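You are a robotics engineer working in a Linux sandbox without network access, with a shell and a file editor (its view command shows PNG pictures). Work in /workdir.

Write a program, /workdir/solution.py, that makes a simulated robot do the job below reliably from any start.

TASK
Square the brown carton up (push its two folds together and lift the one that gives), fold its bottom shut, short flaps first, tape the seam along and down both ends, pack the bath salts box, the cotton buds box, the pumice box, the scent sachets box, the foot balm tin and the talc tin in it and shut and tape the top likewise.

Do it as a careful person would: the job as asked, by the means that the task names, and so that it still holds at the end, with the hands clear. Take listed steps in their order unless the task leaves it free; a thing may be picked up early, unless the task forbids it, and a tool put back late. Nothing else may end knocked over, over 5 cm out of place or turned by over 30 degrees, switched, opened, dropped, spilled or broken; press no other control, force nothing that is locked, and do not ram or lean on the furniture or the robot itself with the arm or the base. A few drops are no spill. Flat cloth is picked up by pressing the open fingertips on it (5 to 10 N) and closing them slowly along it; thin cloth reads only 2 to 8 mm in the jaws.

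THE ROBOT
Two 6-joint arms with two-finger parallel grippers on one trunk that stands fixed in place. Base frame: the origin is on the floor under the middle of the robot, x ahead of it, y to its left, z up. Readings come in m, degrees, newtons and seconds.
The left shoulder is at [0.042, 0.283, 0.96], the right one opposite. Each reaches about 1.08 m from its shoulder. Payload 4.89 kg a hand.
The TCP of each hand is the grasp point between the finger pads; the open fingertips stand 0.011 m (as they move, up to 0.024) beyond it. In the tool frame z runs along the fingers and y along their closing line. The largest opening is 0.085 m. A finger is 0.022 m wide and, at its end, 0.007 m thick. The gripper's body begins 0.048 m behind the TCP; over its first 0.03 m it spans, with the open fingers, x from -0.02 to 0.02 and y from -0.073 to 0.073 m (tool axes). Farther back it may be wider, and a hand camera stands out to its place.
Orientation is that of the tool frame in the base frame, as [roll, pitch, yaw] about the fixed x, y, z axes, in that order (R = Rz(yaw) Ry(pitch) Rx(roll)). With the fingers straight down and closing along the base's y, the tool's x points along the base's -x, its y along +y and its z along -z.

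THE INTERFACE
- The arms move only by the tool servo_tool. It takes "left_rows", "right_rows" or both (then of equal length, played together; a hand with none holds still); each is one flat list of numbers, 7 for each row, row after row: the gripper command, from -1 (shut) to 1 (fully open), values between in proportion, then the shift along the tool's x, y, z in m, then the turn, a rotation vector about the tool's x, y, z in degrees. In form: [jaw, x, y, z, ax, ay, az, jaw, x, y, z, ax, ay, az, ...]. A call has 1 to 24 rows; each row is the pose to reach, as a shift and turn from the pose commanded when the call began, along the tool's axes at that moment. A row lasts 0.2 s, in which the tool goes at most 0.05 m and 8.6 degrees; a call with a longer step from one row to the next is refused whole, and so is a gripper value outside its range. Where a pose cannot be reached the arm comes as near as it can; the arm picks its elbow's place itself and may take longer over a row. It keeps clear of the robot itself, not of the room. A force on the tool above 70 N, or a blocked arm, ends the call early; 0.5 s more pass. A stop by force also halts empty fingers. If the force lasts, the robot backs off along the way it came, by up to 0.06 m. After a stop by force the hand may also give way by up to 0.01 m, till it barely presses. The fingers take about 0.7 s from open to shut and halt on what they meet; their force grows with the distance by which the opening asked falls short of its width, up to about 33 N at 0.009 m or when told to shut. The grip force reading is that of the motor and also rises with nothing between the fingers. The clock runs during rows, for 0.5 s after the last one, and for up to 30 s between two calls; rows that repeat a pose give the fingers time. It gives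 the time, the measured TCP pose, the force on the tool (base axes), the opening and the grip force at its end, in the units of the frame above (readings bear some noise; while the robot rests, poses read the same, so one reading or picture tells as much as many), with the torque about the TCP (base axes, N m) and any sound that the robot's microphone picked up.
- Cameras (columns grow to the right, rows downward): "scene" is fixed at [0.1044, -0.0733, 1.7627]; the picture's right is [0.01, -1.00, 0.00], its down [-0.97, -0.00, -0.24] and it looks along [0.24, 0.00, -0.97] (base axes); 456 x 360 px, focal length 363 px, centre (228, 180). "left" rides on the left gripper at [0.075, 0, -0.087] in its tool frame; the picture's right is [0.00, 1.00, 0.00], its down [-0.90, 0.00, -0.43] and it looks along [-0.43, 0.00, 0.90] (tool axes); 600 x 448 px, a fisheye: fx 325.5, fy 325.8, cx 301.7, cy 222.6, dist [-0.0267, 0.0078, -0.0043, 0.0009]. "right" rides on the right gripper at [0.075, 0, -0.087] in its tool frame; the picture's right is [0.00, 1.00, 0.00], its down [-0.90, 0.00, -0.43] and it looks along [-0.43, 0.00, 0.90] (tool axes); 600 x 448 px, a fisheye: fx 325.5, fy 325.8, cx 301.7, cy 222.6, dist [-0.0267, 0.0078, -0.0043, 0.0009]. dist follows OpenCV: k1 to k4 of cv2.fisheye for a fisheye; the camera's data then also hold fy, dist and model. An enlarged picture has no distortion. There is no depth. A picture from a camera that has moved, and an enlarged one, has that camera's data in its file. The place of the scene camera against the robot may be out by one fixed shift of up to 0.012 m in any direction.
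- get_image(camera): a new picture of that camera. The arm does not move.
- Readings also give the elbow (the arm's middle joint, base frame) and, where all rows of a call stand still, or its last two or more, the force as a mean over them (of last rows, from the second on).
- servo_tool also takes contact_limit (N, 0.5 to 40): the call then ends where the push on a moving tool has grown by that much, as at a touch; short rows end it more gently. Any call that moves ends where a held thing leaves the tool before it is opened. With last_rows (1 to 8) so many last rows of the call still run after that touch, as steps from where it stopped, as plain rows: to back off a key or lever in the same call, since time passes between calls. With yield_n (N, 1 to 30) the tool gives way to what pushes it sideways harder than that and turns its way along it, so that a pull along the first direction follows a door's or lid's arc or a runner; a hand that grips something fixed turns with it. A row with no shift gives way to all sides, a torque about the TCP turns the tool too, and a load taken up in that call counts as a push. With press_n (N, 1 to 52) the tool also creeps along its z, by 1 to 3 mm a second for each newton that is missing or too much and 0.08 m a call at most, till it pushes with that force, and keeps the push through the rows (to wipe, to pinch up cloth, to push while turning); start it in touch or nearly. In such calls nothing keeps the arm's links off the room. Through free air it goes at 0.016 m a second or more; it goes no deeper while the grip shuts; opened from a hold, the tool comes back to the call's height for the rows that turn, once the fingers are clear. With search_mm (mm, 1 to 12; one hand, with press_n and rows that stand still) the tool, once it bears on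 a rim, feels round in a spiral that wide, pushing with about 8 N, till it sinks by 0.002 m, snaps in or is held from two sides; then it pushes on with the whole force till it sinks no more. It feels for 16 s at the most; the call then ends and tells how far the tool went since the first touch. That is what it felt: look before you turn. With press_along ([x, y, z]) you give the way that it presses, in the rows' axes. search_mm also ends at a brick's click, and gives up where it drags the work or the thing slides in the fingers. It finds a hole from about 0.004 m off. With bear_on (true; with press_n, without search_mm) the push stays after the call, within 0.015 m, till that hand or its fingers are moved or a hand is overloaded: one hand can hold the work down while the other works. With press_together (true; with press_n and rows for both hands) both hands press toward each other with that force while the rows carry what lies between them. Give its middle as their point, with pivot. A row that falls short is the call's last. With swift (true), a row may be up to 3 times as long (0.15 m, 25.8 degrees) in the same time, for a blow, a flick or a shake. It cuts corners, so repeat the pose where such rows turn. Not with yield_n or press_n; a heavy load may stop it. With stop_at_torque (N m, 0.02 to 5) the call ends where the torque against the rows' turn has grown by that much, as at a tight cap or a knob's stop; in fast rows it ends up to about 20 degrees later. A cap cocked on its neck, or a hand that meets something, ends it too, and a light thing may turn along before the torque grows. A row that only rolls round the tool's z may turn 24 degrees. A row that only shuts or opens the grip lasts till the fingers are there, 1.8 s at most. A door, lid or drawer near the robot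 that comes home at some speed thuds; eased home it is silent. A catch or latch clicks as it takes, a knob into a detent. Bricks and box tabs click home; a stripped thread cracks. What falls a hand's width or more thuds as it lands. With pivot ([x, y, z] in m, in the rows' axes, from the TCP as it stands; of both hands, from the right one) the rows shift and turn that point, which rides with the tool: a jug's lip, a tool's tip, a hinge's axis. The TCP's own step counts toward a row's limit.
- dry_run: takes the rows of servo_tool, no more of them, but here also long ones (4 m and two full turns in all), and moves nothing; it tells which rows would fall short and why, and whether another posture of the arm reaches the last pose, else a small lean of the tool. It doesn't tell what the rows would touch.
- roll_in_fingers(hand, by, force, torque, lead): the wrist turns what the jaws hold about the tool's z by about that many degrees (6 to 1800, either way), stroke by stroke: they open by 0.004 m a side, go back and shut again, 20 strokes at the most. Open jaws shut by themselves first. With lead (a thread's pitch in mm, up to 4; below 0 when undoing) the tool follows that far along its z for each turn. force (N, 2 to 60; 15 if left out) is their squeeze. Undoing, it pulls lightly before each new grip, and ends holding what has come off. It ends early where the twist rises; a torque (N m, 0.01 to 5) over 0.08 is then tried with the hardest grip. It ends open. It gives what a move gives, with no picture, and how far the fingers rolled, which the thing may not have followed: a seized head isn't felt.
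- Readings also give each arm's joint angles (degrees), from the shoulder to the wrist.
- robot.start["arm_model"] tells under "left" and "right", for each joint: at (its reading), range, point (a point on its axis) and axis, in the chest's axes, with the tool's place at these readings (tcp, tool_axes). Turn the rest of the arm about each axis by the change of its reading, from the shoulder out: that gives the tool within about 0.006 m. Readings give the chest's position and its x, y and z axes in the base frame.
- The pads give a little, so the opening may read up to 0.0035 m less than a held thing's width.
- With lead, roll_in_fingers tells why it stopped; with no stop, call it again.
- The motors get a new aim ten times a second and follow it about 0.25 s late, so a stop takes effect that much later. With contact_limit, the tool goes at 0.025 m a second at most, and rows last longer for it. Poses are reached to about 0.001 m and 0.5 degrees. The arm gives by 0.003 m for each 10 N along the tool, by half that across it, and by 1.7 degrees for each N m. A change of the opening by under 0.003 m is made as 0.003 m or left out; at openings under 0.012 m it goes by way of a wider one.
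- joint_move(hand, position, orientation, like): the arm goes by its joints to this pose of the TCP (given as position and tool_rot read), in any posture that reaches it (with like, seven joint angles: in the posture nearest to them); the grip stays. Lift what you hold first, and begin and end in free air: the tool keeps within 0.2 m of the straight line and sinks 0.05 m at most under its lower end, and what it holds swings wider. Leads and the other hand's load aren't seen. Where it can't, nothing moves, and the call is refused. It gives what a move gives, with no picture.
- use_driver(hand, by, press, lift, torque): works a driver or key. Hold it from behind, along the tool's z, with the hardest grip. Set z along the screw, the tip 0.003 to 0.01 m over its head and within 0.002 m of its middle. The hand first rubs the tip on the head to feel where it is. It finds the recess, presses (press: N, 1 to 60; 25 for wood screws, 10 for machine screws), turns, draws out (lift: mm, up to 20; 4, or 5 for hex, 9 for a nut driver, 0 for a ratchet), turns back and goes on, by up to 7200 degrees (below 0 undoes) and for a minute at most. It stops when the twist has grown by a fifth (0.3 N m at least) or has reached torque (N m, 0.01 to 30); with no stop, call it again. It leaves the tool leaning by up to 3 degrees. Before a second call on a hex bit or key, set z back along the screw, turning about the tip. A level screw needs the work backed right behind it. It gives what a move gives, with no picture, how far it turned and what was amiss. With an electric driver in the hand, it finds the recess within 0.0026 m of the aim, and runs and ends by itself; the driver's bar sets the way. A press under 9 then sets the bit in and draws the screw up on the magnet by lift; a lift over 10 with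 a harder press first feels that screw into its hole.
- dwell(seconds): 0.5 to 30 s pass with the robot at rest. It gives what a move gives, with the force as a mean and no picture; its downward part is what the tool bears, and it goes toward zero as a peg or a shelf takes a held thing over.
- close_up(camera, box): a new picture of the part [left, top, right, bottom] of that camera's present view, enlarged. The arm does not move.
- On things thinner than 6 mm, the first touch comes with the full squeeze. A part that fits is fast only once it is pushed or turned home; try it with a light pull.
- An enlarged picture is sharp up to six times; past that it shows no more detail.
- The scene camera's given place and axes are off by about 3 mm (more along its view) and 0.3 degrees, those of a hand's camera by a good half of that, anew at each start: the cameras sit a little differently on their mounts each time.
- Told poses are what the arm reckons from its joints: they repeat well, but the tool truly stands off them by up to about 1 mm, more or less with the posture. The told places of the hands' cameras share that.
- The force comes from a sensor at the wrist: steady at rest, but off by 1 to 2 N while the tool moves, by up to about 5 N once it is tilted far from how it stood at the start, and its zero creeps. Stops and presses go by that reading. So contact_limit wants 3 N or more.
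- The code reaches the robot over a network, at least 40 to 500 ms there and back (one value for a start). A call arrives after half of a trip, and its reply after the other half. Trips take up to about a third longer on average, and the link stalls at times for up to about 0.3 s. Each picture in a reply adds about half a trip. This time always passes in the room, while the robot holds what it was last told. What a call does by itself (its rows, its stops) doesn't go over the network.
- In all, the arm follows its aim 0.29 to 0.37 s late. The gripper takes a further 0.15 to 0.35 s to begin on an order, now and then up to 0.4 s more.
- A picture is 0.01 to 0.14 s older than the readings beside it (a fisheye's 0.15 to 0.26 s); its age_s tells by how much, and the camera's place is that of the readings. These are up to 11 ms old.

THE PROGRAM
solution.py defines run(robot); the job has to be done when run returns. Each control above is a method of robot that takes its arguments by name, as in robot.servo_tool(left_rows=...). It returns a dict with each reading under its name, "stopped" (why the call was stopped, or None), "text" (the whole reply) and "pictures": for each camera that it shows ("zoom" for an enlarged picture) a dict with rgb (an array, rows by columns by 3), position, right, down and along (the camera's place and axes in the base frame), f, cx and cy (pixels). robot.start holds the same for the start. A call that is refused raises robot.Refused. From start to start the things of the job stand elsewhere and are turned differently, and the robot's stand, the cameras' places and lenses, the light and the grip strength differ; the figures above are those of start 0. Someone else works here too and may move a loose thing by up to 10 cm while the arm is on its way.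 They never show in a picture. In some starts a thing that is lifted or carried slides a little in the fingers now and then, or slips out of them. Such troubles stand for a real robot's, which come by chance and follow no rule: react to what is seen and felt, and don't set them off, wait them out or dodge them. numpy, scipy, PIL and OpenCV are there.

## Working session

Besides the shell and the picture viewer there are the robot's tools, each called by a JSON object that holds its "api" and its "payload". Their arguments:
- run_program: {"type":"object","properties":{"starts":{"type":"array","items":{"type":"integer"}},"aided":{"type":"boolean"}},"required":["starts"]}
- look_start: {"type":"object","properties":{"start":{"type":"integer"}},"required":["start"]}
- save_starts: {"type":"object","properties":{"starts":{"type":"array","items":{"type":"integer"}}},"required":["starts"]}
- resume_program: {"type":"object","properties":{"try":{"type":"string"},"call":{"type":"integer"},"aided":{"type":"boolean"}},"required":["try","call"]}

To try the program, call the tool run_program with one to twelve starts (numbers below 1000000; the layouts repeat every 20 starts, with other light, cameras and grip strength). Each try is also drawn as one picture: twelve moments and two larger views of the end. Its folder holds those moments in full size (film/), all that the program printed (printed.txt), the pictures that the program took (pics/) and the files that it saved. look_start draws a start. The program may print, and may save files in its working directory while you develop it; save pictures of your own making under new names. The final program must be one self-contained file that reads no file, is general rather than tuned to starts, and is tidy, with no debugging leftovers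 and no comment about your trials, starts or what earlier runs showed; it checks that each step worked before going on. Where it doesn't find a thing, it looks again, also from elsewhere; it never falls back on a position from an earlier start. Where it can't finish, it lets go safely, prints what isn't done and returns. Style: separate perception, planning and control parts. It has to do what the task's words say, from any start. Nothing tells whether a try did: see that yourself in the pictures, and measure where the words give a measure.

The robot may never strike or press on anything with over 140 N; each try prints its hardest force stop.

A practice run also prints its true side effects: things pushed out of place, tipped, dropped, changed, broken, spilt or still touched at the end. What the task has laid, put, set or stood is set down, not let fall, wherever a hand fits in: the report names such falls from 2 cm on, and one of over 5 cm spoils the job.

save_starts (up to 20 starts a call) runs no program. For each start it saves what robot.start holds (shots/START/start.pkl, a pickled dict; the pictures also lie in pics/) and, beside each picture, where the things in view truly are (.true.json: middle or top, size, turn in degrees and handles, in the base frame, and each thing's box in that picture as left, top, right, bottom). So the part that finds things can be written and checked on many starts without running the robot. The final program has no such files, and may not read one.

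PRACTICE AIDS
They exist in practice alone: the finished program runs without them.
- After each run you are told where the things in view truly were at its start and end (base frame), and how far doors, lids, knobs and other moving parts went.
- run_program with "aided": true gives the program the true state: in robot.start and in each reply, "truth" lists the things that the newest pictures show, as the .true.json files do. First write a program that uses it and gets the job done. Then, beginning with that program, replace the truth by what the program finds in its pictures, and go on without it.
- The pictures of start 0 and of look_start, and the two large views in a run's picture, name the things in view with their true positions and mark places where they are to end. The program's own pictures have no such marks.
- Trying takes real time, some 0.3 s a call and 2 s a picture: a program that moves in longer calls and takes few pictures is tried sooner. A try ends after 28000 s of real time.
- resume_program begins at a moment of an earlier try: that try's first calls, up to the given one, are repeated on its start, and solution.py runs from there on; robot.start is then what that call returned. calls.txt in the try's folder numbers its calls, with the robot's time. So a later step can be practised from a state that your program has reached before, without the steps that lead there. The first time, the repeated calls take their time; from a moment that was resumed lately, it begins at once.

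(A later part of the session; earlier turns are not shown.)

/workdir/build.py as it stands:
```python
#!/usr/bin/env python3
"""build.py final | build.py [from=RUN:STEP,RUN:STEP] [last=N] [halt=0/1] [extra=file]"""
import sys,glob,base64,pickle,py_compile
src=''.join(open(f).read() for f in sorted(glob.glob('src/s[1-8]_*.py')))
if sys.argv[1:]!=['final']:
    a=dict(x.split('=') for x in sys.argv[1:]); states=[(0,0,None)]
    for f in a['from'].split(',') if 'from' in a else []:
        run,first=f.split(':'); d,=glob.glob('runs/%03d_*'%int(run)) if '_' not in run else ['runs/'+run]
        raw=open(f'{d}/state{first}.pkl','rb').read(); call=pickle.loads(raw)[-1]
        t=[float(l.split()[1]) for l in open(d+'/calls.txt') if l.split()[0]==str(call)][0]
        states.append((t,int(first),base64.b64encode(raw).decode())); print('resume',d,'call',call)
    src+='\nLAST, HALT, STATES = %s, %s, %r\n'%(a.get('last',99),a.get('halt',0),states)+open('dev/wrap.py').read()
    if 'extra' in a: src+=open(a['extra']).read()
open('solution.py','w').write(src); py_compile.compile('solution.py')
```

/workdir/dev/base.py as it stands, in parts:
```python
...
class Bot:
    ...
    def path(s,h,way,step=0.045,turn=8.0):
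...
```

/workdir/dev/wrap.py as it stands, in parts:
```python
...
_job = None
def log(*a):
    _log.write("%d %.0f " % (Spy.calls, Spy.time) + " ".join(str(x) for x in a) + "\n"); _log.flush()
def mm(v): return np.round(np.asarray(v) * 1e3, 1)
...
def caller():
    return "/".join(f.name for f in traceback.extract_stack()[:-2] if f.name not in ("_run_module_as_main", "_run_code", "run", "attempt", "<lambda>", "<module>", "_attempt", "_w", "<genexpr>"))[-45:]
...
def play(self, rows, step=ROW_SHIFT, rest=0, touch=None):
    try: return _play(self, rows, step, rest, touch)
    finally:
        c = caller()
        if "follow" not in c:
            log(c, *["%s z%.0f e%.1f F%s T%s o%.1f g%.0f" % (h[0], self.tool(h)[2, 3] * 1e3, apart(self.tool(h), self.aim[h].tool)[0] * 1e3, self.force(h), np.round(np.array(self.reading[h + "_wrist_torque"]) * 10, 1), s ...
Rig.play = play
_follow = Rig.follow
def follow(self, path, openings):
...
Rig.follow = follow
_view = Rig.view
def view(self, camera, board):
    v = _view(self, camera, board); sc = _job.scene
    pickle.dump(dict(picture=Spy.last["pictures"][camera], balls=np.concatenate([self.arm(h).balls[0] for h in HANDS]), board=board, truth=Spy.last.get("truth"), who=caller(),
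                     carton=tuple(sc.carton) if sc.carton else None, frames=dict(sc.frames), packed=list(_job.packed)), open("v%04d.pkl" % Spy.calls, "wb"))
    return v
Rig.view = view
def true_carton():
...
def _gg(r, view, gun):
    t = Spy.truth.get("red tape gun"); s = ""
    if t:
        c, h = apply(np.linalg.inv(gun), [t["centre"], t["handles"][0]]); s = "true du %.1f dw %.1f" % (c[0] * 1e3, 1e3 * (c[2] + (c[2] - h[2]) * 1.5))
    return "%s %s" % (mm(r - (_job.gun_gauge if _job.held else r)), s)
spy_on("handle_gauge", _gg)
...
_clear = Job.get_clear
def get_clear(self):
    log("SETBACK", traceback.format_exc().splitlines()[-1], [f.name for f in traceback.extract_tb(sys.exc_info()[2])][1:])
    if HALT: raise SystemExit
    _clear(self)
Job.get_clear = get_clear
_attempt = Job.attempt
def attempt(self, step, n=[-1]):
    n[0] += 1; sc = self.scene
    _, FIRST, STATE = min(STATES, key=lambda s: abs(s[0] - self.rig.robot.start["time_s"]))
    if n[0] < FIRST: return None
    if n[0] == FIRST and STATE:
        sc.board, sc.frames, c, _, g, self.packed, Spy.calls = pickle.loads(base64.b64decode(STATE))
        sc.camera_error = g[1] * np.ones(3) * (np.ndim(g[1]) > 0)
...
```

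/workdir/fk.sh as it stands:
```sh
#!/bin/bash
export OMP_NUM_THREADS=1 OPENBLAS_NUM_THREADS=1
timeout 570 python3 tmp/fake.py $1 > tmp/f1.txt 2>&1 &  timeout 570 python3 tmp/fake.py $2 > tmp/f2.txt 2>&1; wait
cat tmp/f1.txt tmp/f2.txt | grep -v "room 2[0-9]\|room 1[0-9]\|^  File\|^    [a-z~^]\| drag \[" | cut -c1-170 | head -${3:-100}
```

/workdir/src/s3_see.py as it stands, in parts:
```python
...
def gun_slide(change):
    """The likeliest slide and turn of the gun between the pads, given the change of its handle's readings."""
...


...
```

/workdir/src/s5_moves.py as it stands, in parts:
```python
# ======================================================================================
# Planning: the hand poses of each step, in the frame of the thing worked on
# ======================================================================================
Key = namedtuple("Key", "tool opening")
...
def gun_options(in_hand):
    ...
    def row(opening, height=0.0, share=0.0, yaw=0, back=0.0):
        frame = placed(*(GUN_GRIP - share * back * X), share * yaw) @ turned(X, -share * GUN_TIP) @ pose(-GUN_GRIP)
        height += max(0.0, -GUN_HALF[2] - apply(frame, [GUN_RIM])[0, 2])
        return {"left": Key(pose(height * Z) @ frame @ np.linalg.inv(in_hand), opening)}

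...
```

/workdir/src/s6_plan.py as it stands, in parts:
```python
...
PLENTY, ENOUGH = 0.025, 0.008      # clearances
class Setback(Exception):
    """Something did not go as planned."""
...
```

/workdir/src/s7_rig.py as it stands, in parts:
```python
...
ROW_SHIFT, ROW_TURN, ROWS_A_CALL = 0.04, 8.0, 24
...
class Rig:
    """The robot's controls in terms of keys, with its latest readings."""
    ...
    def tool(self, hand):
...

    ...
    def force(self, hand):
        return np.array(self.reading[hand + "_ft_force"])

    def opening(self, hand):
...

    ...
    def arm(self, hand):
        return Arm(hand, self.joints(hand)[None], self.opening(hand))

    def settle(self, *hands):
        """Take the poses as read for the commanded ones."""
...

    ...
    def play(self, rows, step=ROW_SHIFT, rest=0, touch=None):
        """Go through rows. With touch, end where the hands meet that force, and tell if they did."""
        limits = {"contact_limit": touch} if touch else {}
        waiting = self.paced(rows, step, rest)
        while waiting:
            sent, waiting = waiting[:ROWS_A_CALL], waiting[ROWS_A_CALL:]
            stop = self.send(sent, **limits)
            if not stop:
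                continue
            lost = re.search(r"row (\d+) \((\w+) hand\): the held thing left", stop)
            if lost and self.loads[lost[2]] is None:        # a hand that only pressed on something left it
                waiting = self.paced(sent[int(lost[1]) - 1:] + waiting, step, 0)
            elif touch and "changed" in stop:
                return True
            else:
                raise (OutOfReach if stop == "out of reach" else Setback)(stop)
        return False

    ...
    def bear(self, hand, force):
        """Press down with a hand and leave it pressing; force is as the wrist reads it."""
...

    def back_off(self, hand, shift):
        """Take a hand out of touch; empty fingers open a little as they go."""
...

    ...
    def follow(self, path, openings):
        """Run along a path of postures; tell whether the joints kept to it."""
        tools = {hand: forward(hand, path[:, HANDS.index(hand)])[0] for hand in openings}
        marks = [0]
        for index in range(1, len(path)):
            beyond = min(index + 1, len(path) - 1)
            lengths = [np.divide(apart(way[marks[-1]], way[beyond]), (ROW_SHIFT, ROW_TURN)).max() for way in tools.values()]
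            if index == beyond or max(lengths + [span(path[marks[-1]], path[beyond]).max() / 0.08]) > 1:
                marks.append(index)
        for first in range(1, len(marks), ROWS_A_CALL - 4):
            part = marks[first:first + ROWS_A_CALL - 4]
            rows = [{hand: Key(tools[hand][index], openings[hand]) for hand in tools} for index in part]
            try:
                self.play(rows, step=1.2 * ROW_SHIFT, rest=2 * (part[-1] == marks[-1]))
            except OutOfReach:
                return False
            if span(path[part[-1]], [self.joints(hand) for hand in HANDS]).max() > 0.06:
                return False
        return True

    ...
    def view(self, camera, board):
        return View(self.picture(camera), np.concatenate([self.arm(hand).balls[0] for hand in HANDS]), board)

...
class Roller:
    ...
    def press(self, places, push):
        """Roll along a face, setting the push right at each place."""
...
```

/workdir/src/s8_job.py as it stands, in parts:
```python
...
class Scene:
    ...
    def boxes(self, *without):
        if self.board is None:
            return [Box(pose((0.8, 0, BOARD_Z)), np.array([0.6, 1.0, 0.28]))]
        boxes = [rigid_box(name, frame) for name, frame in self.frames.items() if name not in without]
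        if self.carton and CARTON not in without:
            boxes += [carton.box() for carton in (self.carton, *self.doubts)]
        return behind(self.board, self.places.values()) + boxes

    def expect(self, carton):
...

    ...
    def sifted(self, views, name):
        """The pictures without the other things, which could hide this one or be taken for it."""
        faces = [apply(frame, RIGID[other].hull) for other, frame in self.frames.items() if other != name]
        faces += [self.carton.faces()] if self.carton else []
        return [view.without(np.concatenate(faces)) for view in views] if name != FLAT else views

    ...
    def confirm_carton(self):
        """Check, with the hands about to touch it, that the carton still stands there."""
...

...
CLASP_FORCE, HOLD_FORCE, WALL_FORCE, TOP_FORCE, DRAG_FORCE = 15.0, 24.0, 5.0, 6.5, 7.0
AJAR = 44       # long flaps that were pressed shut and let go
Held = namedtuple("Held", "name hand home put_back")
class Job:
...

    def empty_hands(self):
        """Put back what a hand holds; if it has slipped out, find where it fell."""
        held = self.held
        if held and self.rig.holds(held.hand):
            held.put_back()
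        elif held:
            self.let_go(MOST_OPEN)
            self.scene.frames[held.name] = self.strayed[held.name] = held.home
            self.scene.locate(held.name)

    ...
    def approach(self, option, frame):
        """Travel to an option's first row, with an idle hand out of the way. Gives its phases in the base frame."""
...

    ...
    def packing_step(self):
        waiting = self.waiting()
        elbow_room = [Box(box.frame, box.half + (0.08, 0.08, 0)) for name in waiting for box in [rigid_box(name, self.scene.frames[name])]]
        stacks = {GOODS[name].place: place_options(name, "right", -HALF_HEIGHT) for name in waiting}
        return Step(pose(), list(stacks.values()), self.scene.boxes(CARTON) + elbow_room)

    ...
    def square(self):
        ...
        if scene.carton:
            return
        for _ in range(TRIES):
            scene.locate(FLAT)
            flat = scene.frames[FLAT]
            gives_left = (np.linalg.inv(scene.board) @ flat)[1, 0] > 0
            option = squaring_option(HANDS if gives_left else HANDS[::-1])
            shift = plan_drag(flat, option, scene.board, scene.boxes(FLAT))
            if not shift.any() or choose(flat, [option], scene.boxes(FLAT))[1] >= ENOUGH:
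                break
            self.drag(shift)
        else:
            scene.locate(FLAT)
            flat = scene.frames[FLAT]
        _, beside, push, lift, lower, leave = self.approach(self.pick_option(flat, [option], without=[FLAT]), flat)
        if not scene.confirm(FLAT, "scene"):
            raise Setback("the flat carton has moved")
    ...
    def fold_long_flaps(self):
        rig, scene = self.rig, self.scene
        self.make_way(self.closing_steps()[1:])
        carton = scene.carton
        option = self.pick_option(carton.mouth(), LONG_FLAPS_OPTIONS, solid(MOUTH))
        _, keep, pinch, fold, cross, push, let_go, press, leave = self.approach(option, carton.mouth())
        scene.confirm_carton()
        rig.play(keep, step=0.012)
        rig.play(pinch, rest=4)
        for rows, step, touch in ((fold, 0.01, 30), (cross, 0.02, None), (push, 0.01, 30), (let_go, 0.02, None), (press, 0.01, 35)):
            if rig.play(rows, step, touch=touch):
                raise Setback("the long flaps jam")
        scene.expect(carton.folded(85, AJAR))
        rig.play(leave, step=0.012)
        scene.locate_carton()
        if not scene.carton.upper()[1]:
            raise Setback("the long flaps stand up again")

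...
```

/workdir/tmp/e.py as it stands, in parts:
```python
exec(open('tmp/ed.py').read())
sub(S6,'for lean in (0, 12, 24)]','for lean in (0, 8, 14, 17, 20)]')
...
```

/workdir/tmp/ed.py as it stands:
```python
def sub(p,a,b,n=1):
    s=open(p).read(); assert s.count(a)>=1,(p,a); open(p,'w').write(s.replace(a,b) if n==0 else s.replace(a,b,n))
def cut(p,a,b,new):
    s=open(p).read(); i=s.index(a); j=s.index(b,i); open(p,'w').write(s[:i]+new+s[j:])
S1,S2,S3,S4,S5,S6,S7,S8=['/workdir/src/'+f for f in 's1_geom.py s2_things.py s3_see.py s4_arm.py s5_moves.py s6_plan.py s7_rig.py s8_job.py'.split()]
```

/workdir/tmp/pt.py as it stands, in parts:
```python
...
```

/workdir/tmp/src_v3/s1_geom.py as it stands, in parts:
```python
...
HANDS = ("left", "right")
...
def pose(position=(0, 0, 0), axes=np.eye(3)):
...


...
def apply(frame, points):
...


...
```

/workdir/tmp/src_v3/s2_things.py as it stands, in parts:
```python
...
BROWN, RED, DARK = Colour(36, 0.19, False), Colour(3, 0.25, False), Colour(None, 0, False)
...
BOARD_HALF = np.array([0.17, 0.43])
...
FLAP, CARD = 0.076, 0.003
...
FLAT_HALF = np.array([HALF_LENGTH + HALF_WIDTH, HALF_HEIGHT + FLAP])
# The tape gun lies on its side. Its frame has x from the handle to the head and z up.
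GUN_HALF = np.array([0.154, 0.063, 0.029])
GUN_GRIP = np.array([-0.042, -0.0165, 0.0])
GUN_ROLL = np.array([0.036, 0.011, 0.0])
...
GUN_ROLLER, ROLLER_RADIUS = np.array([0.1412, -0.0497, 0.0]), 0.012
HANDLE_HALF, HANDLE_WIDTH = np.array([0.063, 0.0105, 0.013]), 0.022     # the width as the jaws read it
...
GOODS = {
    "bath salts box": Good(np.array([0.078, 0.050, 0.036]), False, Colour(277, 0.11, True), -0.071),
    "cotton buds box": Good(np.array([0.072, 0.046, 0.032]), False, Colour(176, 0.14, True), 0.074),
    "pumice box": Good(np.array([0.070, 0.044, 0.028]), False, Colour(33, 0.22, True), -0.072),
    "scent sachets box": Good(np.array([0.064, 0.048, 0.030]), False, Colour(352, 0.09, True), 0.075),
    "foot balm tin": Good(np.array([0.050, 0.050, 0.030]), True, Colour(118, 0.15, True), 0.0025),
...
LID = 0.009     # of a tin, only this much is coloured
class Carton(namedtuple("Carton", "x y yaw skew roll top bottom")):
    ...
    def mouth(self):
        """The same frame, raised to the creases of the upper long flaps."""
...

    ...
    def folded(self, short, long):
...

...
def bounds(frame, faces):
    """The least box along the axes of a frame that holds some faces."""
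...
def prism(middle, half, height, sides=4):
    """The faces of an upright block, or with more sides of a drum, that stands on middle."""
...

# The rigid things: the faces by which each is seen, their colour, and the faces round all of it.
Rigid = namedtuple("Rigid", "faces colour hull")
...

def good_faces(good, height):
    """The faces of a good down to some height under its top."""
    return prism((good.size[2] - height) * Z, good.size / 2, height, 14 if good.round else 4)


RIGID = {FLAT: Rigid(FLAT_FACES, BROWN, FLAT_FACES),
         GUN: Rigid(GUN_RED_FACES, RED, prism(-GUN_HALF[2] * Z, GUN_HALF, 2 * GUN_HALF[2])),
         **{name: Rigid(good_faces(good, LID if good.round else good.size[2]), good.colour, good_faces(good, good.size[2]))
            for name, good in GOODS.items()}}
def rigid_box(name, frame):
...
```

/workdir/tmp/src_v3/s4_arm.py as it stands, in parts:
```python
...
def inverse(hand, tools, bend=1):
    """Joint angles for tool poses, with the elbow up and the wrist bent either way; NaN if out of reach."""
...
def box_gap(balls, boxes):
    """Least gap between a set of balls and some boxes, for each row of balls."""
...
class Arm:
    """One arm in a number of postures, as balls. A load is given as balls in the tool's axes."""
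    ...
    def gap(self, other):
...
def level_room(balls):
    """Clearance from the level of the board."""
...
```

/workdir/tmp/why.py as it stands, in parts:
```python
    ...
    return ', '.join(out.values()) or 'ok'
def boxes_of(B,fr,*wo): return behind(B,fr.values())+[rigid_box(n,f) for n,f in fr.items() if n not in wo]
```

View /workdir/tmp/m.png

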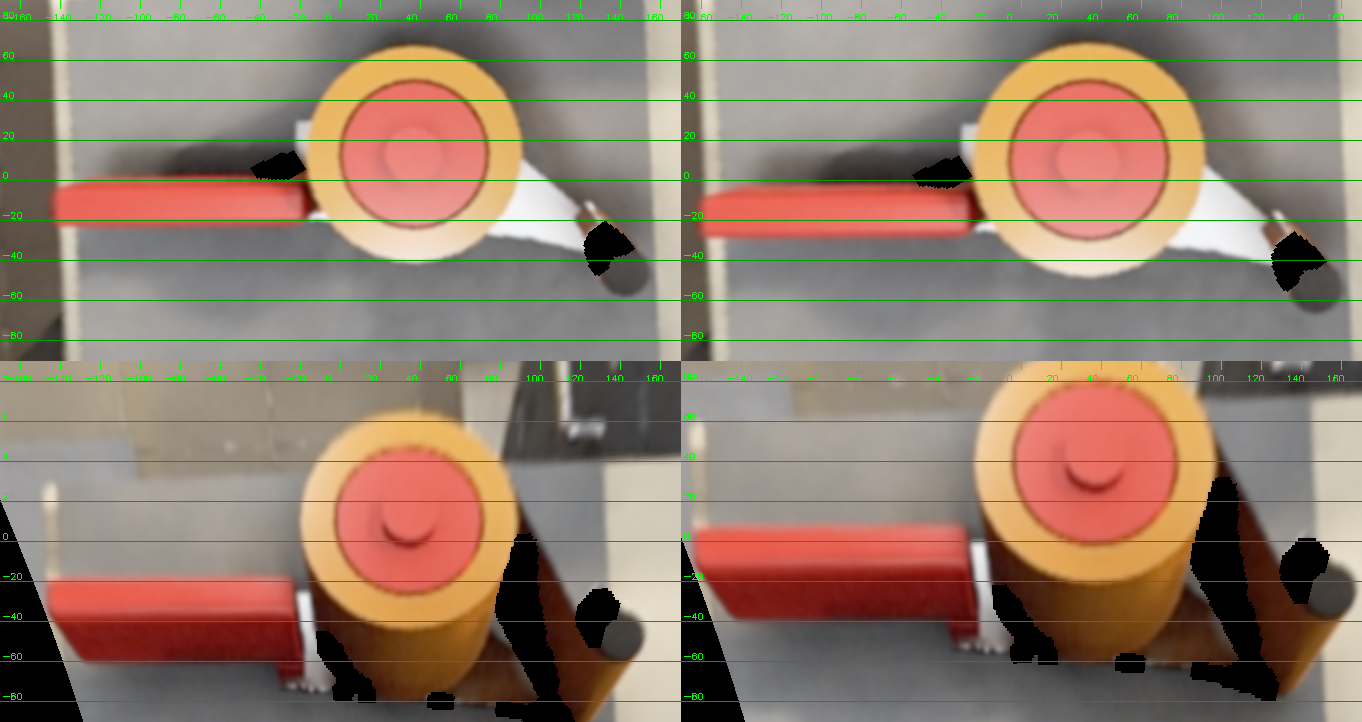

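```bash
cd /workdir; cp -r src tmp/src_v4; python3 - <<'E'
exec(open('tmp/ed.py').read())
cut(S2,'# The rigid things: the faces','# ======================================================================================\n# Perception' if False else 'def good_faces','''# The rigid things: the faces by which each is seen, their colour, and blocks that hold all of it.
Rigid = namedtuple("Rigid", "faces colour blocks")
FLAT, GUN = "flat carton", "tape gun"
BOARD_FACES = prism(0 * Z, BOARD_HALF, 0.0)
FLAT_FACES = prism(0 * Z, FLAT_HALF, 3 * CARD)
GUN_RED_FACES = np.concatenate([prism(np.array([-0.0895, GUN_GRIP[1], -HANDLE_HALF[2]]), HANDLE_HALF, 2 * HANDLE_HALF[2]),
                                prism(GUN_ROLL + 0.026 * Z, (0.037, 0.037), 0.0, 14)])
GUN_BLOCKS = [prism(np.array([x, y, -GUN_LEVEL]), half, 2 * GUN_LEVEL) for x, y, *half in
              ((-0.088, -0.0165, 0.066, 0.013), (0.033, 0.011, 0.057, 0.054), (0.122, -0.026, 0.032, 0.037))]


''')
s=open(S2).read(); i=s.index('RIGID = {FLAT')
open(S2,'w').write(s[:i]+'''RIGID = {FLAT: Rigid(FLAT_FACES, BROWN, [FLAT_FACES]), GUN: Rigid(GUN_RED_FACES, RED, GUN_BLOCKS),
         **{name: Rigid(good_faces(good, LID if good.round else good.size[2]), good.colour, [good_faces(good, good.size[2])])
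            for name, good in GOODS.items()}}


def rigid_boxes(name, frame):
    return [bounds(frame, apply(frame, block)) for block in RIGID[name].blocks]


''')
sub(S2,'GUN_HALF = np.array([0.154, 0.063, 0.029])','GUN_LEVEL = 0.029       # of that frame over the board')
for f in (S3,S5): sub(f,'GUN_HALF[2]','GUN_LEVEL',0)
sub(S8,'[rigid_box(name, frame) for name, frame in self.frames.items() if name not in without]','[box for name, frame in self.frames.items() if name not in without for box in rigid_boxes(name, frame)]')
sub(S8,'[apply(frame, RIGID[other].hull) for other, frame in self.frames.items() if other != name]','[apply(frame, block) for other, frame in self.frames.items() if other != name for block in RIGID[other].blocks]')
sub(S8,'for box in [rigid_box(name, self.scene.frames[name])]]','for box in rigid_boxes(name, self.scene.frames[name])]')
sub(S8,'if not shift.any() or choose','if np.abs(shift).max() < 0.005 or choose')
# long flaps: pressed home
sub(S8,'''        _, keep, pinch, fold, cross, push, let_go, press, leave = self.approach(option, carton.mouth())
        scene.confirm_carton()
''','''        _, keep, pinch, fold, cross, push, let_go, press, _ = self.approach(option, carton.mouth())
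        scene.confirm_carton()
''')
sub(S8,'''        for rows, step, touch in ((fold, 0.01, 30), (cross, 0.02, None), (push, 0.01, 30), (let_go, 0.02, None), (press, 0.01, 35)):
            if rig.play(rows, step, touch=touch):
                raise Setback("the long flaps jam")
        scene.expect(carton.folded(85, AJAR))
        rig.play(leave, step=0.012)
''','''        jammed = rig.play(fold, step=0.01, touch=30) or rig.play(cross, step=0.02, rest=2)
        keeper, = press[0]
        free = rig.force(keeper)
        if jammed or rig.play(push, step=0.01, touch=30) or rig.play(let_go, step=0.02) or rig.play(press, step=0.01, touch=35):
            raise Setback("the long flaps jam")
        rig.bear(keeper, HOLD_FORCE + free[2])
        scene.expect(carton.folded(85, AJAR))
        rig.back_off(keeper, 0.08 * Z)
''')
sub(S8,'AJAR = 44 ','AJAR = 48 ')
# getting clear
cut(S8,'    def get_clear(self):','    def empty_hands','''    def get_clear(self):
        """Take the hands off the work: first the one that holds something, while the other may keep the carton down."""
        rig = self.rig
        rig.settle(*HANDS)
        for hand in sorted(HANDS, key=lambda hand: rig.loads[hand] is None):
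            balls = rig.arm(hand).balls[:, 17:]
            if min(box_gap(balls, self.scene.boxes()), level_room(balls)) < ENOUGH:
                shift = 0.1 * Z if rig.loads[hand] is not None else 0.05 * (Z - rig.tool(hand)[:3, 2])
                with suppress(Setback, rig.robot.Refused):
                    rig.back_off(hand, shift * rig.free_share(hand, shift))

''')
sub(S7,'''        return Arm(hand, self.joints(hand)[None], self.opening(hand))
''','''        return Arm(hand, self.joints(hand)[None], self.opening(hand), self.loads[hand])

    def free_share(self, hand, shift):
        """How much of a shift a hand can make before its arm comes too near to the other."""
        shares = np.linspace(0, 1, 11)
        tools = np.array([pose(share * shift) for share in shares]) @ self.tool(hand)
        joints = inverse(hand, tools, np.sign(self.joints(hand)[4]))
        gaps = Arm(hand, joints, self.opening(hand), self.loads[hand]).gap(self.arm(HANDS[hand == "left"]))
        return shares[np.argmin(np.append(gaps >= min(gaps[0], 0) - 0.002, False)) - 1]
''')
sub(S7,'np.concatenate([self.arm(hand).balls[0] for hand in HANDS]), board)','np.concatenate([self.arm(hand).balls[0] for hand in HANDS]), board)')
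sub(S7,'''                raise (OutOfReach if stop == "out of reach" else Setback)(stop)''','''                raise (OutOfReach if "out of reach" in self.reading["text"] else Setback)(stop)''')
cut(S7,'        for first in range(1, len(marks), ROWS_A_CALL - 4):','            rows = [{hand: Key(tools','''        # A wrist may miss its way through the straight posture, so a call ends soon after that.
        crossed = 3 + np.flatnonzero(np.diff(np.sign(path[marks, :, 4]), axis=0).any(-1))
        for part in (leg[first:first + ROWS_A_CALL - 4] for leg in np.split(marks[1:], crossed)
                     for first in range(0, len(leg), ROWS_A_CALL - 4)):
''')
E
grep -n "rigid_box\b\|rigid_box(\|\.hull\|GUN_HALF" src/*.py tmp/why.py tmp/fake.py tmp/pt.py dev/wrap.py | cut -c1-140
sed -i 's/\[rigid_box(n,f) for n,f in fr.items() if n not in wo\]/[b for n,f in fr.items() if n not in wo for b in rigid_boxes(n,f)]/' tmp/why.py; cat tmp/fake.py | cut -c1-220
```

```text
tmp/why.py:20:def boxes_of(B,fr,*wo): return behind(B,fr.values())+[rigid_box(n,f) for n,f in fr.items() if n not in wo]
"""Kinematics-only dry run of the job's planning with perfect perception."""
exec(open('tmp/pt.py').read())
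import sys,traceback
BF=json.load(open('tmp/bf.json'))
def layout(k):
    T=L[str(k)]; B=np.array(BF[str(k)]['board']); fr={FLAT:np.array(BF[str(k)]['flat'])}
    if k in (6,10): B=placed(0.672,0.099,BOARD_Z,-45)
    fr[GUN]=placed(*T['red tape gun']['centre'],T['red tape gun']['yaw']) if 'red tape gun' in T else B@placed(0.002,0.327,0.029,-2)
    for n in GOODS: fr[n]=placed(*T[n]['centre'][:2],T[n]['foot_top_z'][0],T[n]['yaw'])
    return B,fr
class Fake:
    class Refused(Exception): pass
    def __init__(s,k):
        s.start=pickle.load(open(f'shots/{k}/start.pkl','rb')); s.t=0; s.calls=0
        s.q={h:np.delete(s.start[h+'_joint angles'],2) for h in HANDS}; s.T={h:pose(s.start[h+'_position'],Rotation.from_euler('xyz',s.start[h+'_tool_rot'],degrees=True).as_matrix()) for h in HANDS}; s.o=dict.fromkeys(HA
    def servo_tool(s,**kw):
        rows={h:np.reshape(kw[h+'_rows'],(-1,7)) for h in HANDS if h+'_rows' in kw}; s.calls+=1
        for h,R in rows.items():
            assert len(R)<=24; T0=s.T[h]
            for r in R:
                T=T0@pose(r[1:4],Rotation.from_rotvec(r[4:],degrees=True).as_matrix()); d,a=apart(s.T[h],T); assert d<0.05 and a<8.6,(d,a); assert -1<=r[0]<=1
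                c=[inverse(h,T,b) for b in(1,-1)]; q=min(c,key=lambda q:np.nan_to_num(np.abs(q-s.q[h]).max(),nan=999))
                if not np.abs(q-s.q[h]).max()<40: print('   JUMP',h,s.q[h],q)
                if np.isfinite(q).all(): s.q[h]=q
                s.T[h]=T; s.o[h]=(r[0]+1)*0.0425
        s.t+=0.2*len(R)+0.8
        r=dict(stopped=None,text='')
        for h in HANDS:
            r.update({h+'_position':s.T[h][:3,3],h+'_tool_rot':Rotation.from_matrix(s.T[h][:3,:3]).as_euler('xyz',degrees=True),h+'_joint angles':np.insert(s.q[h],2,0),h+'_opening':max(s.o[h],HANDLE_WIDTH if h=='left' el
        return r
def dry(k,verbose=True):
    B,fr=layout(k); fake=Fake(k); job=Job(fake); sc=job.scene; rig=job.rig; T0=time.time()
    def say(*a):
        if verbose: print('  %5.0f %4.0f'%(fake.t,time.time()-T0),*a,flush=True)
    rig.view=lambda *a:None
    def survey():
        rig.play([{hand: moved(key, max(0.0, 1.12 - key.tool[2, 3]) * Z) for hand, key in rig.aim.items()}]); rig.travel(dict.fromkeys(HANDS,PARKED),sc.boxes()); sc.board=B; sc.frames[FLAT]=fr[FLAT]
        ends,used={hand: apply(B,[0.27*SIDE[hand]*Y])[0] for hand in HANDS},[]; sc.look(ends,0.42,used); sc.look(ends,0.42,used); sc.frames.update(fr); sc.places=dict(fr)
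    sc.survey=survey
    sc.locate=lambda n:sc.look(dict.fromkeys(HANDS if n==FLAT else ['left' if n==GUN else 'right'],sc.frames[n][:3,3]),0.4,[])
    sc.confirm=lambda *a:True; sc.confirm_carton=sc.near=lambda *a:None
    def lc(): sc.look(dict.fromkeys(HANDS,sc.carton.frame()[:3,3]),0.42,[]); sc.doubts=[]; return []
    sc.locate_carton=lc; sc.view=lambda c:None
    job.squeeze=lambda f:15; rig.gauge_gun=lambda g:0*Z; rig.holds=lambda h:True; globals()['tape_seen']=lambda *a:[1]
    Roller.press=lambda s,places,push:s.go(places,push)
    play=rig.play
    def fplay(rows,step=ROW_SHIFT,rest=0,touch=None):
        play(rows,step,rest,touch); return touch==4
    rig.play=fplay
    rig.force=lambda h,c=[0]:np.zeros(3)
    carry=job.carry
    def fcarry(end,style):
        f=np.linalg.inv(B)@end.frame(); say('carry roll',end.roll,'to %.0f %.0f %.0f'%(f[0,3]*1e3,f[1,3]*1e3,yaw_of(f)),np.int32(list(style.values())).tolist(),'room %.0f'%(1e3*clearance([pose()],[carry_option(sc.carton,
    job.carry=fcarry
    drag=job.drag
    def fdrag(s): say('drag',s); drag(s)
    job.drag=fdrag
    po=job.pick_option
    def fpo(frame,options,own=None,without=()):
        o,r=choose(frame,options,sc.boxes(CARTON,*without),own); say(sys._getframe(1).f_code.co_name,'room %.0f'%(r*1e3),options.index(o) if len(options)==1 else [i for i,x in enumerate(options) if x is o],o.bends); retu
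    job.pick_option=fpo
    global plan_packing
    pp=plan_packing
    def fpp(name,*a):
        r=pp(name,*a); sys._getframe(2).f_code.co_name=='take_good' and say('pack',name,list(r[0].bends),'room %.0f'%(r[2]*1e3),'lean %.0f'%np.degrees(np.arcsin(-r[0].style.tool[0,2]))); return r
    plan_packing=fpp
    gc=job.get_clear
    def fgc(): say('SETBACK',traceback.format_exc().splitlines()[-1],[f.name for f in traceback.extract_tb(sys.exc_info()[2])][1:]); gc()
    job.get_clear=fgc
    job.run(); plan_packing=pp
    print(k,'sim %.0f s, %d calls, cpu %.0f s; gun lean %.0f'%(fake.t,fake.calls,time.time()-T0,np.degrees(np.arccos(abs(job.gun_grip[2,2])))),flush=True)
if __name__=='__main__':
    for k in sys.argv[1:]: print('start',k); dry(int(k))
```

```bash
cd /workdir; python3 - <<'E'
exec(open('tmp/ed.py').read())
sub('tmp/fake.py','rig.gauge_gun=lambda g:0*Z','rig.gauge_gun=lambda g:np.zeros(5)')
W='dev/wrap.py'
sub(W,'''_view = Rig.view
def view(self, camera, board):
    v = _view(self, camera, board); sc = _job.scene
''','''_view = Rig.picture
def view(self, camera):
    v = _view(self, camera); sc = _job.scene; board = sc.board
''')
sub(W,'Rig.view = view','Rig.picture = view')
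sub(W,'''    return "%s %s" % (mm(r - (_job.gun_gauge if _job.held else r)), s)''','''    a, b = apply(gun_slide(r - (_job.gun_gauge if _job.held else r)), [GUN_GRIP, GUN_ROLLER]) - [GUN_GRIP, GUN_ROLLER]
    return "du %.1f dw %.1f %s" % (a[0] * 1e3, b[2] * 1e3, s)''')
sub(W,'''_follow = Rig.follow''','''_bear = Rig.bear
def bear(self, h, force):
    _bear(self, h, force); log(caller(), "bear z%.0f F%s T%s" % (self.tool(h)[2, 3] * 1e3, self.force(h), np.round(np.array(self.reading[h + "_wrist_torque"]) * 10, 1)))
Rig.bear = bear
_follow = Rig.follow''')
E
cat tmp/pt.py | head -5 | cut -c1-200; (./fk.sh "3 7 2 0 4 6 8 10 12 14" "1 5 9 11 13 15 16 17 18 19" 400) | grep -v "^start\|carry roll" | cut -c1-120 | head -70
```

```text
exec(open('tmp/P.py').read())
import pickle
L=json.load(open('tmp/layouts.json'))
def balls_of(r):
    out=[]
3 sim 850 s, 287 calls, cpu 48 s; gun lean 0
    243   12 <genexpr> room 2 [88] {'left': -1, 'right': 1}
    243   13 <genexpr> room 5 [12] {'left': -1, 'right': 1}
    718   38 <genexpr> room 3 [24] {'left': -1, 'right': 1}
    718   38 <genexpr> room 9 [0] {'left': -1, 'right': 1}
7 sim 824 s, 278 calls, cpu 39 s; gun lean 17
2 sim 773 s, 260 calls, cpu 36 s; gun lean 0
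    461   27 pack pumice box ['left'] room 6 lean 36
0 sim 833 s, 277 calls, cpu 34 s; gun lean 0
4 sim 792 s, 272 calls, cpu 48 s; gun lean 0
6 sim 793 s, 268 calls, cpu 36 s; gun lean 0
8 sim 818 s, 279 calls, cpu 51 s; gun lean 0
10 sim 762 s, 259 calls, cpu 40 s; gun lean 0
    593   37 pack cotton buds box ['right'] room 2 lean -24
12 sim 836 s, 283 calls, cpu 44 s; gun lean 0
14 sim 774 s, 262 calls, cpu 43 s; gun lean 0
1 sim 790 s, 270 calls, cpu 47 s; gun lean 0
    432   34 pack pumice box ['right'] room 4 lean 36
5 sim 787 s, 272 calls, cpu 45 s; gun lean 0
    564   36 pack bath salts box ['right'] room 3 lean 24
9 sim 822 s, 279 calls, cpu 45 s; gun lean 0
    337   33 pack cotton buds box ['left'] room 7 lean -24
    390   34 pack pumice box ['right'] room 4 lean 36
11 sim 828 s, 271 calls, cpu 48 s; gun lean 0
    211   14 take_gun room 6 [0] {'left': 1}
    379   25 pack bath salts box ['left'] room 7 lean 24
    459   28 pack pumice box ['right'] room 9 lean 36
    704   32 <genexpr> room 8 [2] {'left': -1, 'right': 1}
    704   32 take_gun room 6 [0] {'left': 1}
13 sim 818 s, 273 calls, cpu 35 s; gun lean 0
15 sim 837 s, 280 calls, cpu 53 s; gun lean 0
16 sim 853 s, 282 calls, cpu 56 s; gun lean 0
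    481   30 pack scent sachets box ['left'] room 7 lean -24
17 sim 801 s, 269 calls, cpu 35 s; gun lean 0
18 sim 811 s, 274 calls, cpu 43 s; gun lean 0
19 sim 827 s, 275 calls, cpu 38 s; gun lean 0
```

```bash
cd /workdir; ./build.py
```

```text
(no output)
```

{"api": "run_program", "payload": {"starts": [3,7,21,22,28,29,31,32,33,35,37,38], "aided": true}}

```text
start 3: the program ran to its end; ended at 1107 s after 501 calls; force stops 0; side effects: none; picture: runs/044_start3/film.png
truly, at the start (base frame, m): brown carton middle [0.434, 0.177, 0.75], turned 78.0 degrees; bath salts box middle [0.449, -0.197, 0.766], turned 78.0 degrees; brown carton inside top [0.478, 0.168, 0.826], turned 78.0 degrees; cotton buds box middle [0.56, -0.063, 0.764], turned -90.0 degrees; pumice box middle [0.364, -0.115, 0.762], turned 131.0 degrees; scent sachets box middle [0.447, -0.004, 0.763], turned 41.0 degrees; foot balm tin middle [0.356, -0.213, 0.763], turned 165.0 degrees; talc tin middle [0.34, -0.031, 0.767], turned -25.0 degrees; brown carton back bottom flap middle [0.552, 0.305, 0.759], turned to 0.0 degrees (shut 90.0, open 0.0); brown carton back wall middle [0.465, 0.324, 0.759], turned to 178.0 degrees (shut 90.0, open 0.0); brown carton front bottom flap middle [0.521, 0.158, 0.75], turned to 0.0 degrees (shut 90.0, open 0.0); brown carton left bottom flap middle [0.51, 0.125, 0.756], turned to 0.0 degrees (shut 90.0, open 0.0); packing board middle [0.455, 0.195, 0.744], turned -90.0 degrees; carton leaflet middle [0.751, -0.001, 0.873], turned -88.0 degrees; red tape gun middle [0.457, 0.522, 0.777], turned -2.0 degrees; brown carton back top flap middle [0.379, 0.342, 0.759], turned to 0.0 degrees (shut 90.0, open 0.0)
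truly, at the end (base frame, m): brown carton middle [0.386, 0.182, 0.8], turned 71.0 degrees; brown carton right top flap middle [0.483, 0.225, 0.847], turned to 89.9 degrees (shut 90.0, open 0.0); brown carton right wall middle [0.496, 0.261, 0.8], turned to 90.2 degrees (shut 90.0, open 0.0); brown carton front top flap middle [0.422, 0.169, 0.851], turned to 90.2 degrees (shut 90.0, open 0.0); brown carton back top flap middle [0.495, 0.143, 0.851], turned to 90.2 degrees (shut 90.0, open 0.0); red tape gun middle [0.451, 0.523, 0.777], turned -3.0 degrees
truly, parts that move: brown carton back bottom flap turns from 90 (shut) to 0 (open) degrees: 0 at the start, 0 to 90.3 on the way, 90 at the end; brown carton back wall turns from 90 (shut) to 0 (open) degrees: 178 at the start, 52.9 to 178 on the way, 89.8 at the end; brown carton front bottom flap turns from 90 (shut) to 0 (open) degrees: 0 at the start, 0 to 90.3 on the way, 90 at the end; brown carton left bottom flap turns from 90 (shut) to 0 (open) degrees: 0 at the start, 0 to 139 on the way, 89.7 at the end; brown carton back top flap turns from 90 (shut) to 0 (open) degrees: 0 at the start, -3 to 90.3 on the way, 90.2 at the end; brown carton left top flap turns from 90 (shut) to 0 (open) degrees: 0 at the start, 0 to 107.9 on the way, 89.9 at the end; brown carton left wall turns from 90 (shut) to 0 (open) degrees: 2 at the start, 2 to 127.1 on the way, 90.2 at the end; brown carton front top flap turns from 90 (shut) to 0 (open) degrees: 0 at the start, 0 to 90.3 on the way, 90.2 at the end

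start 7: the program crashed; ended at 491 s after 185 calls; force stops 0; side effects: tape gun is still touched; picture: runs/044_start7/film.png
truly, at the start (base frame, m): bath salts box middle [0.609, -0.262, 0.766], turned -36.0 degrees; brown carton inside top [0.821, 0.183, 0.826], turned -135.0 degrees; cotton buds box middle [0.721, -0.166, 0.764], turned -162.0 degrees; pumice box middle [0.555, -0.166, 0.762], turned -135.0 degrees; scent sachets box middle [0.62, -0.104, 0.763], turned 43.0 degrees; foot balm tin middle [0.452, -0.105, 0.763], turned -150.0 degrees; talc tin middle [0.514, -0.025, 0.767], turned -125.0 degrees; carton leaflet middle [0.898, -0.279, 0.873], turned -136.0 degrees; brown carton right top flap middle [0.781, -0.039, 0.752], turned to -0.0 degrees (shut 90.0, open 0.0); brown carton back top flap middle [0.809, -0.017, 0.759], turned to 0.0 degrees (shut 90.0, open 0.0); brown carton right wall middle [0.721, 0.021, 0.752], turned to 2.0 degrees (shut 90.0, open 0.0); brown carton back wall middle [0.746, 0.046, 0.759], turned to 178.0 degrees (shut 90.0, open 0.0); brown carton left bottom flap middle [0.817, 0.237, 0.756], turned to 0.0 degrees (shut 90.0, open 0.0); brown carton front bottom flap middle [0.789, 0.215, 0.75], turned to 0.0 degrees (shut 90.0, open 0.0); brown carton right bottom flap middle [0.661, 0.081, 0.752], turned to -0.0 degrees (shut 90.0, open 0.0); brown carton back bottom flap middle [0.683, 0.109, 0.759], turned to 0.0 degrees (shut 90.0, open 0.0)
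truly, at the end (base frame, m): brown carton middle [0.641, 0.158, 0.874], turned -132.0 degrees; bath salts box middle [0.61, -0.262, 0.766], turned -36.0 degrees; brown carton inside top [0.698, 0.106, 0.919], turned -132.0 degrees; cotton buds box middle [0.721, -0.166, 0.764], turned -162.0 degrees; pumice box middle [0.555, -0.166, 0.762], turned -135.0 degrees; scent sachets box middle [0.62, -0.104, 0.763], turned 43.0 degrees; foot balm tin middle [0.452, -0.105, 0.763], turned -150.0 degrees; talc tin middle [0.514, -0.025, 0.767], turned -125.0 degrees; red tape gun middle [0.863, 0.284, 1.098], turned -136.0 degrees; brown carton back bottom flap middle [0.723, 0.076, 0.925], turned to 90.3 degrees (shut 90.0, open 0.0); brown carton right bottom flap middle [0.648, 0.048, 0.921], turned to 90.0 degrees (shut 90.0, open 0.0); brown carton back wall middle [0.751, 0.05, 0.874], turned to 92.6 degrees (shut 90.0, open 0.0); brown carton front bottom flap middle [0.67, 0.132, 0.925], turned to 90.2 degrees (shut 90.0, open 0.0); brown carton right wall middle [0.621, 0.021, 0.874], turned to 87.4 degrees (shut 90.0, open 0.0); brown carton left bottom flap middle [0.744, 0.16, 0.921], turned to 90.0 degrees (shut 90.0, open 0.0); brown carton left wall middle [0.771, 0.187, 0.874], turned to 87.4 degrees (shut 90.0, open 0.0)
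truly, parts that move: brown carton right top flap turns from 90 (shut) to 0 (open) degrees: -0 at the start, -0 to -0 on the way, 0 at the end; brown carton back top flap turns from 90 (shut) to 0 (open) degrees: 0 at the start, 0 to 1.6 on the way, 1.6 at the end; brown carton right wall turns from 90 (shut) to 0 (open) degrees: 2 at the start, 2 to 89.6 on the way, 87.4 at the end; brown carton back wall turns from 90 (shut) to 0 (open) degrees: 178 at the start, 53.1 to 178 on the way, 92.6 at the end; brown carton left bottom flap turns from 90 (shut) to 0 (open) degrees: 0 at the start, 0 to 138.2 on the way, 90 at the end; brown carton front bottom flap turns from 90 (shut) to 0 (open) degrees: 0 at the start, 0 to 90.3 on the way, 90.2 at the end; brown carton right bottom flap turns from 90 (shut) to 0 (open) degrees: -0 at the start, -0 to 140.9 on the way, 90 at the end; brown carton back bottom flap turns from 90 (shut) to 0 (open) degrees: 0 at the start, -0.3 to 90.3 on the way, 90.3 at the end
Traceback (most recent call last):
  File "solution.py", line 2128, in run
    try: _job.run()
         ~~~~~~~~^^
  File "solution.py", line 1605, in run
    trouble = self.attempt(step)
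  File "solution.py", line 2123, in attempt
    return _attempt(self, step)
  File "solution.py", line 1620, in attempt
    return step()
  File "solution.py", line 1866, in tape
    self.put_gun_back()
    ~~~~~~~~~~~~~~~~~^^
  File "solution.py", line 1900, in put_gun_back
    self.approach(option._replace(phases=[lifted]), home)
    ~~~~~~~~~~~~~^^^^^^^^^^^^^^^^^^^^^^^^^^^^^^^^^^^^^^^^
  File "solution.py", line 1658, in approach
    self.rig.travel({**dict.fromkeys(HANDS, PARKED), **first_joints(option, frame)}, self.scene.boxes(), openings)
    ~~~~~~~~~~~~~~~^^^^^^^^^^^^^^^^^^^^^^^^^^^^^^^^^^^^^^^^^^^^^^^^^^^^^^^^^^^^^^^^^^^^^^^^^^^^^^^^^^^^^^^^^^^^^^^
  File "solution.py", line 1359, in travel
    path = Router(start, goal, widths, self.loads, self.on_edge, boxes).route()
  File "solution.py", line 1227, in route
    target, met = self.advance(chain[-1], target)
                  ~~~~~~~~~~~~^^^^^^^^^^^^^^^^^^^
  File "solution.py", line 1214, in advance
    line = self.line(first, second)
  File "solution.py", line 1210, in line
    return np.linspace(first, second, int(span(first, second).max() / step) + 2)[1:]
                                      ~~~^^^^^^^^^^^^^^^^^^^^^^^^^^^^^^^^^^
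ValueError: cannot convert float NaN to integer

start 21: the program ran to its end; ended at 656 s after 297 calls; force stops 0; side effects: none; picture: runs/044_start21/film.png
truly, at the start (base frame, m): bath salts box middle [0.575, -0.178, 0.766], turned 7.0 degrees; brown carton inside top [0.402, 0.269, 0.826], turned -102.0 degrees; cotton buds box middle [0.588, -0.09, 0.764], turned -13.0 degrees; pumice box middle [0.469, -0.166, 0.762], turned -143.0 degrees; scent sachets box middle [0.416, -0.062, 0.763], turned -156.0 degrees; foot balm tin middle [0.3, -0.179, 0.763], turned -42.0 degrees; talc tin middle [0.314, -0.077, 0.767], turned -19.0 degrees; red tape gun middle [0.457, 0.522, 0.777], turned -2.0 degrees; brown carton right top flap middle [0.492, 0.062, 0.752], turned to -0.0 degrees (shut 90.0, open 0.0); brown carton left top flap middle [0.536, 0.278, 0.756], turned to 0.0 degrees (shut 90.0, open 0.0); brown carton left wall middle [0.453, 0.295, 0.756], turned to 2.0 degrees (shut 90.0, open 0.0); brown carton back top flap middle [0.503, 0.095, 0.759], turned to 0.0 degrees (shut 90.0, open 0.0); brown carton front top flap middle [0.533, 0.242, 0.75], turned to 0.0 degrees (shut 90.0, open 0.0); brown carton left bottom flap middle [0.37, 0.312, 0.756], turned to 0.0 degrees (shut 90.0, open 0.0); carton leaflet middle [0.768, 0.107, 0.873], turned -87.0 degrees; brown carton right wall middle [0.409, 0.079, 0.752], turned to 2.0 degrees (shut 90.0, open 0.0)
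truly, at the end (base frame, m): brown carton middle [0.533, 0.223, 0.8], turned -100.0 degrees; bath salts box middle [0.47, 0.307, 0.773], turned 80.0 degrees; brown carton inside top [0.457, 0.237, 0.756], turned -100.0 degrees; cotton buds box middle [0.588, -0.091, 0.764], turned -13.0 degrees; pumice box middle [0.469, -0.166, 0.762], turned -143.0 degrees; scent sachets box middle [0.416, -0.062, 0.763], turned -156.0 degrees; foot balm tin middle [0.3, -0.179, 0.763], turned -42.0 degrees; talc tin middle [0.314, -0.077, 0.767], turned -19.0 degrees; brown carton left top flap middle [0.476, 0.347, 0.885], turned to 0.0 degrees (shut 90.0, open 0.0); brown carton back top flap middle [0.382, 0.251, 0.889], turned to 0.9 degrees (shut 90.0, open 0.0); brown carton front top flap middle [0.532, 0.223, 0.889], turned to 0.1 degrees (shut 90.0, open 0.0); brown carton left wall middle [0.476, 0.347, 0.8], turned to 90.3 degrees (shut 90.0, open 0.0); brown carton right top flap middle [0.437, 0.127, 0.885], turned to -0.0 degrees (shut 90.0, open 0.0); brown carton back wall middle [0.381, 0.251, 0.8], turned to 89.7 degrees (shut 90.0, open 0.0); red tape gun middle [0.457, 0.52, 0.777], turned -2.0 degrees; brown carton left bottom flap middle [0.47, 0.31, 0.754], turned to 89.9 degrees (shut 90.0, open 0.0)
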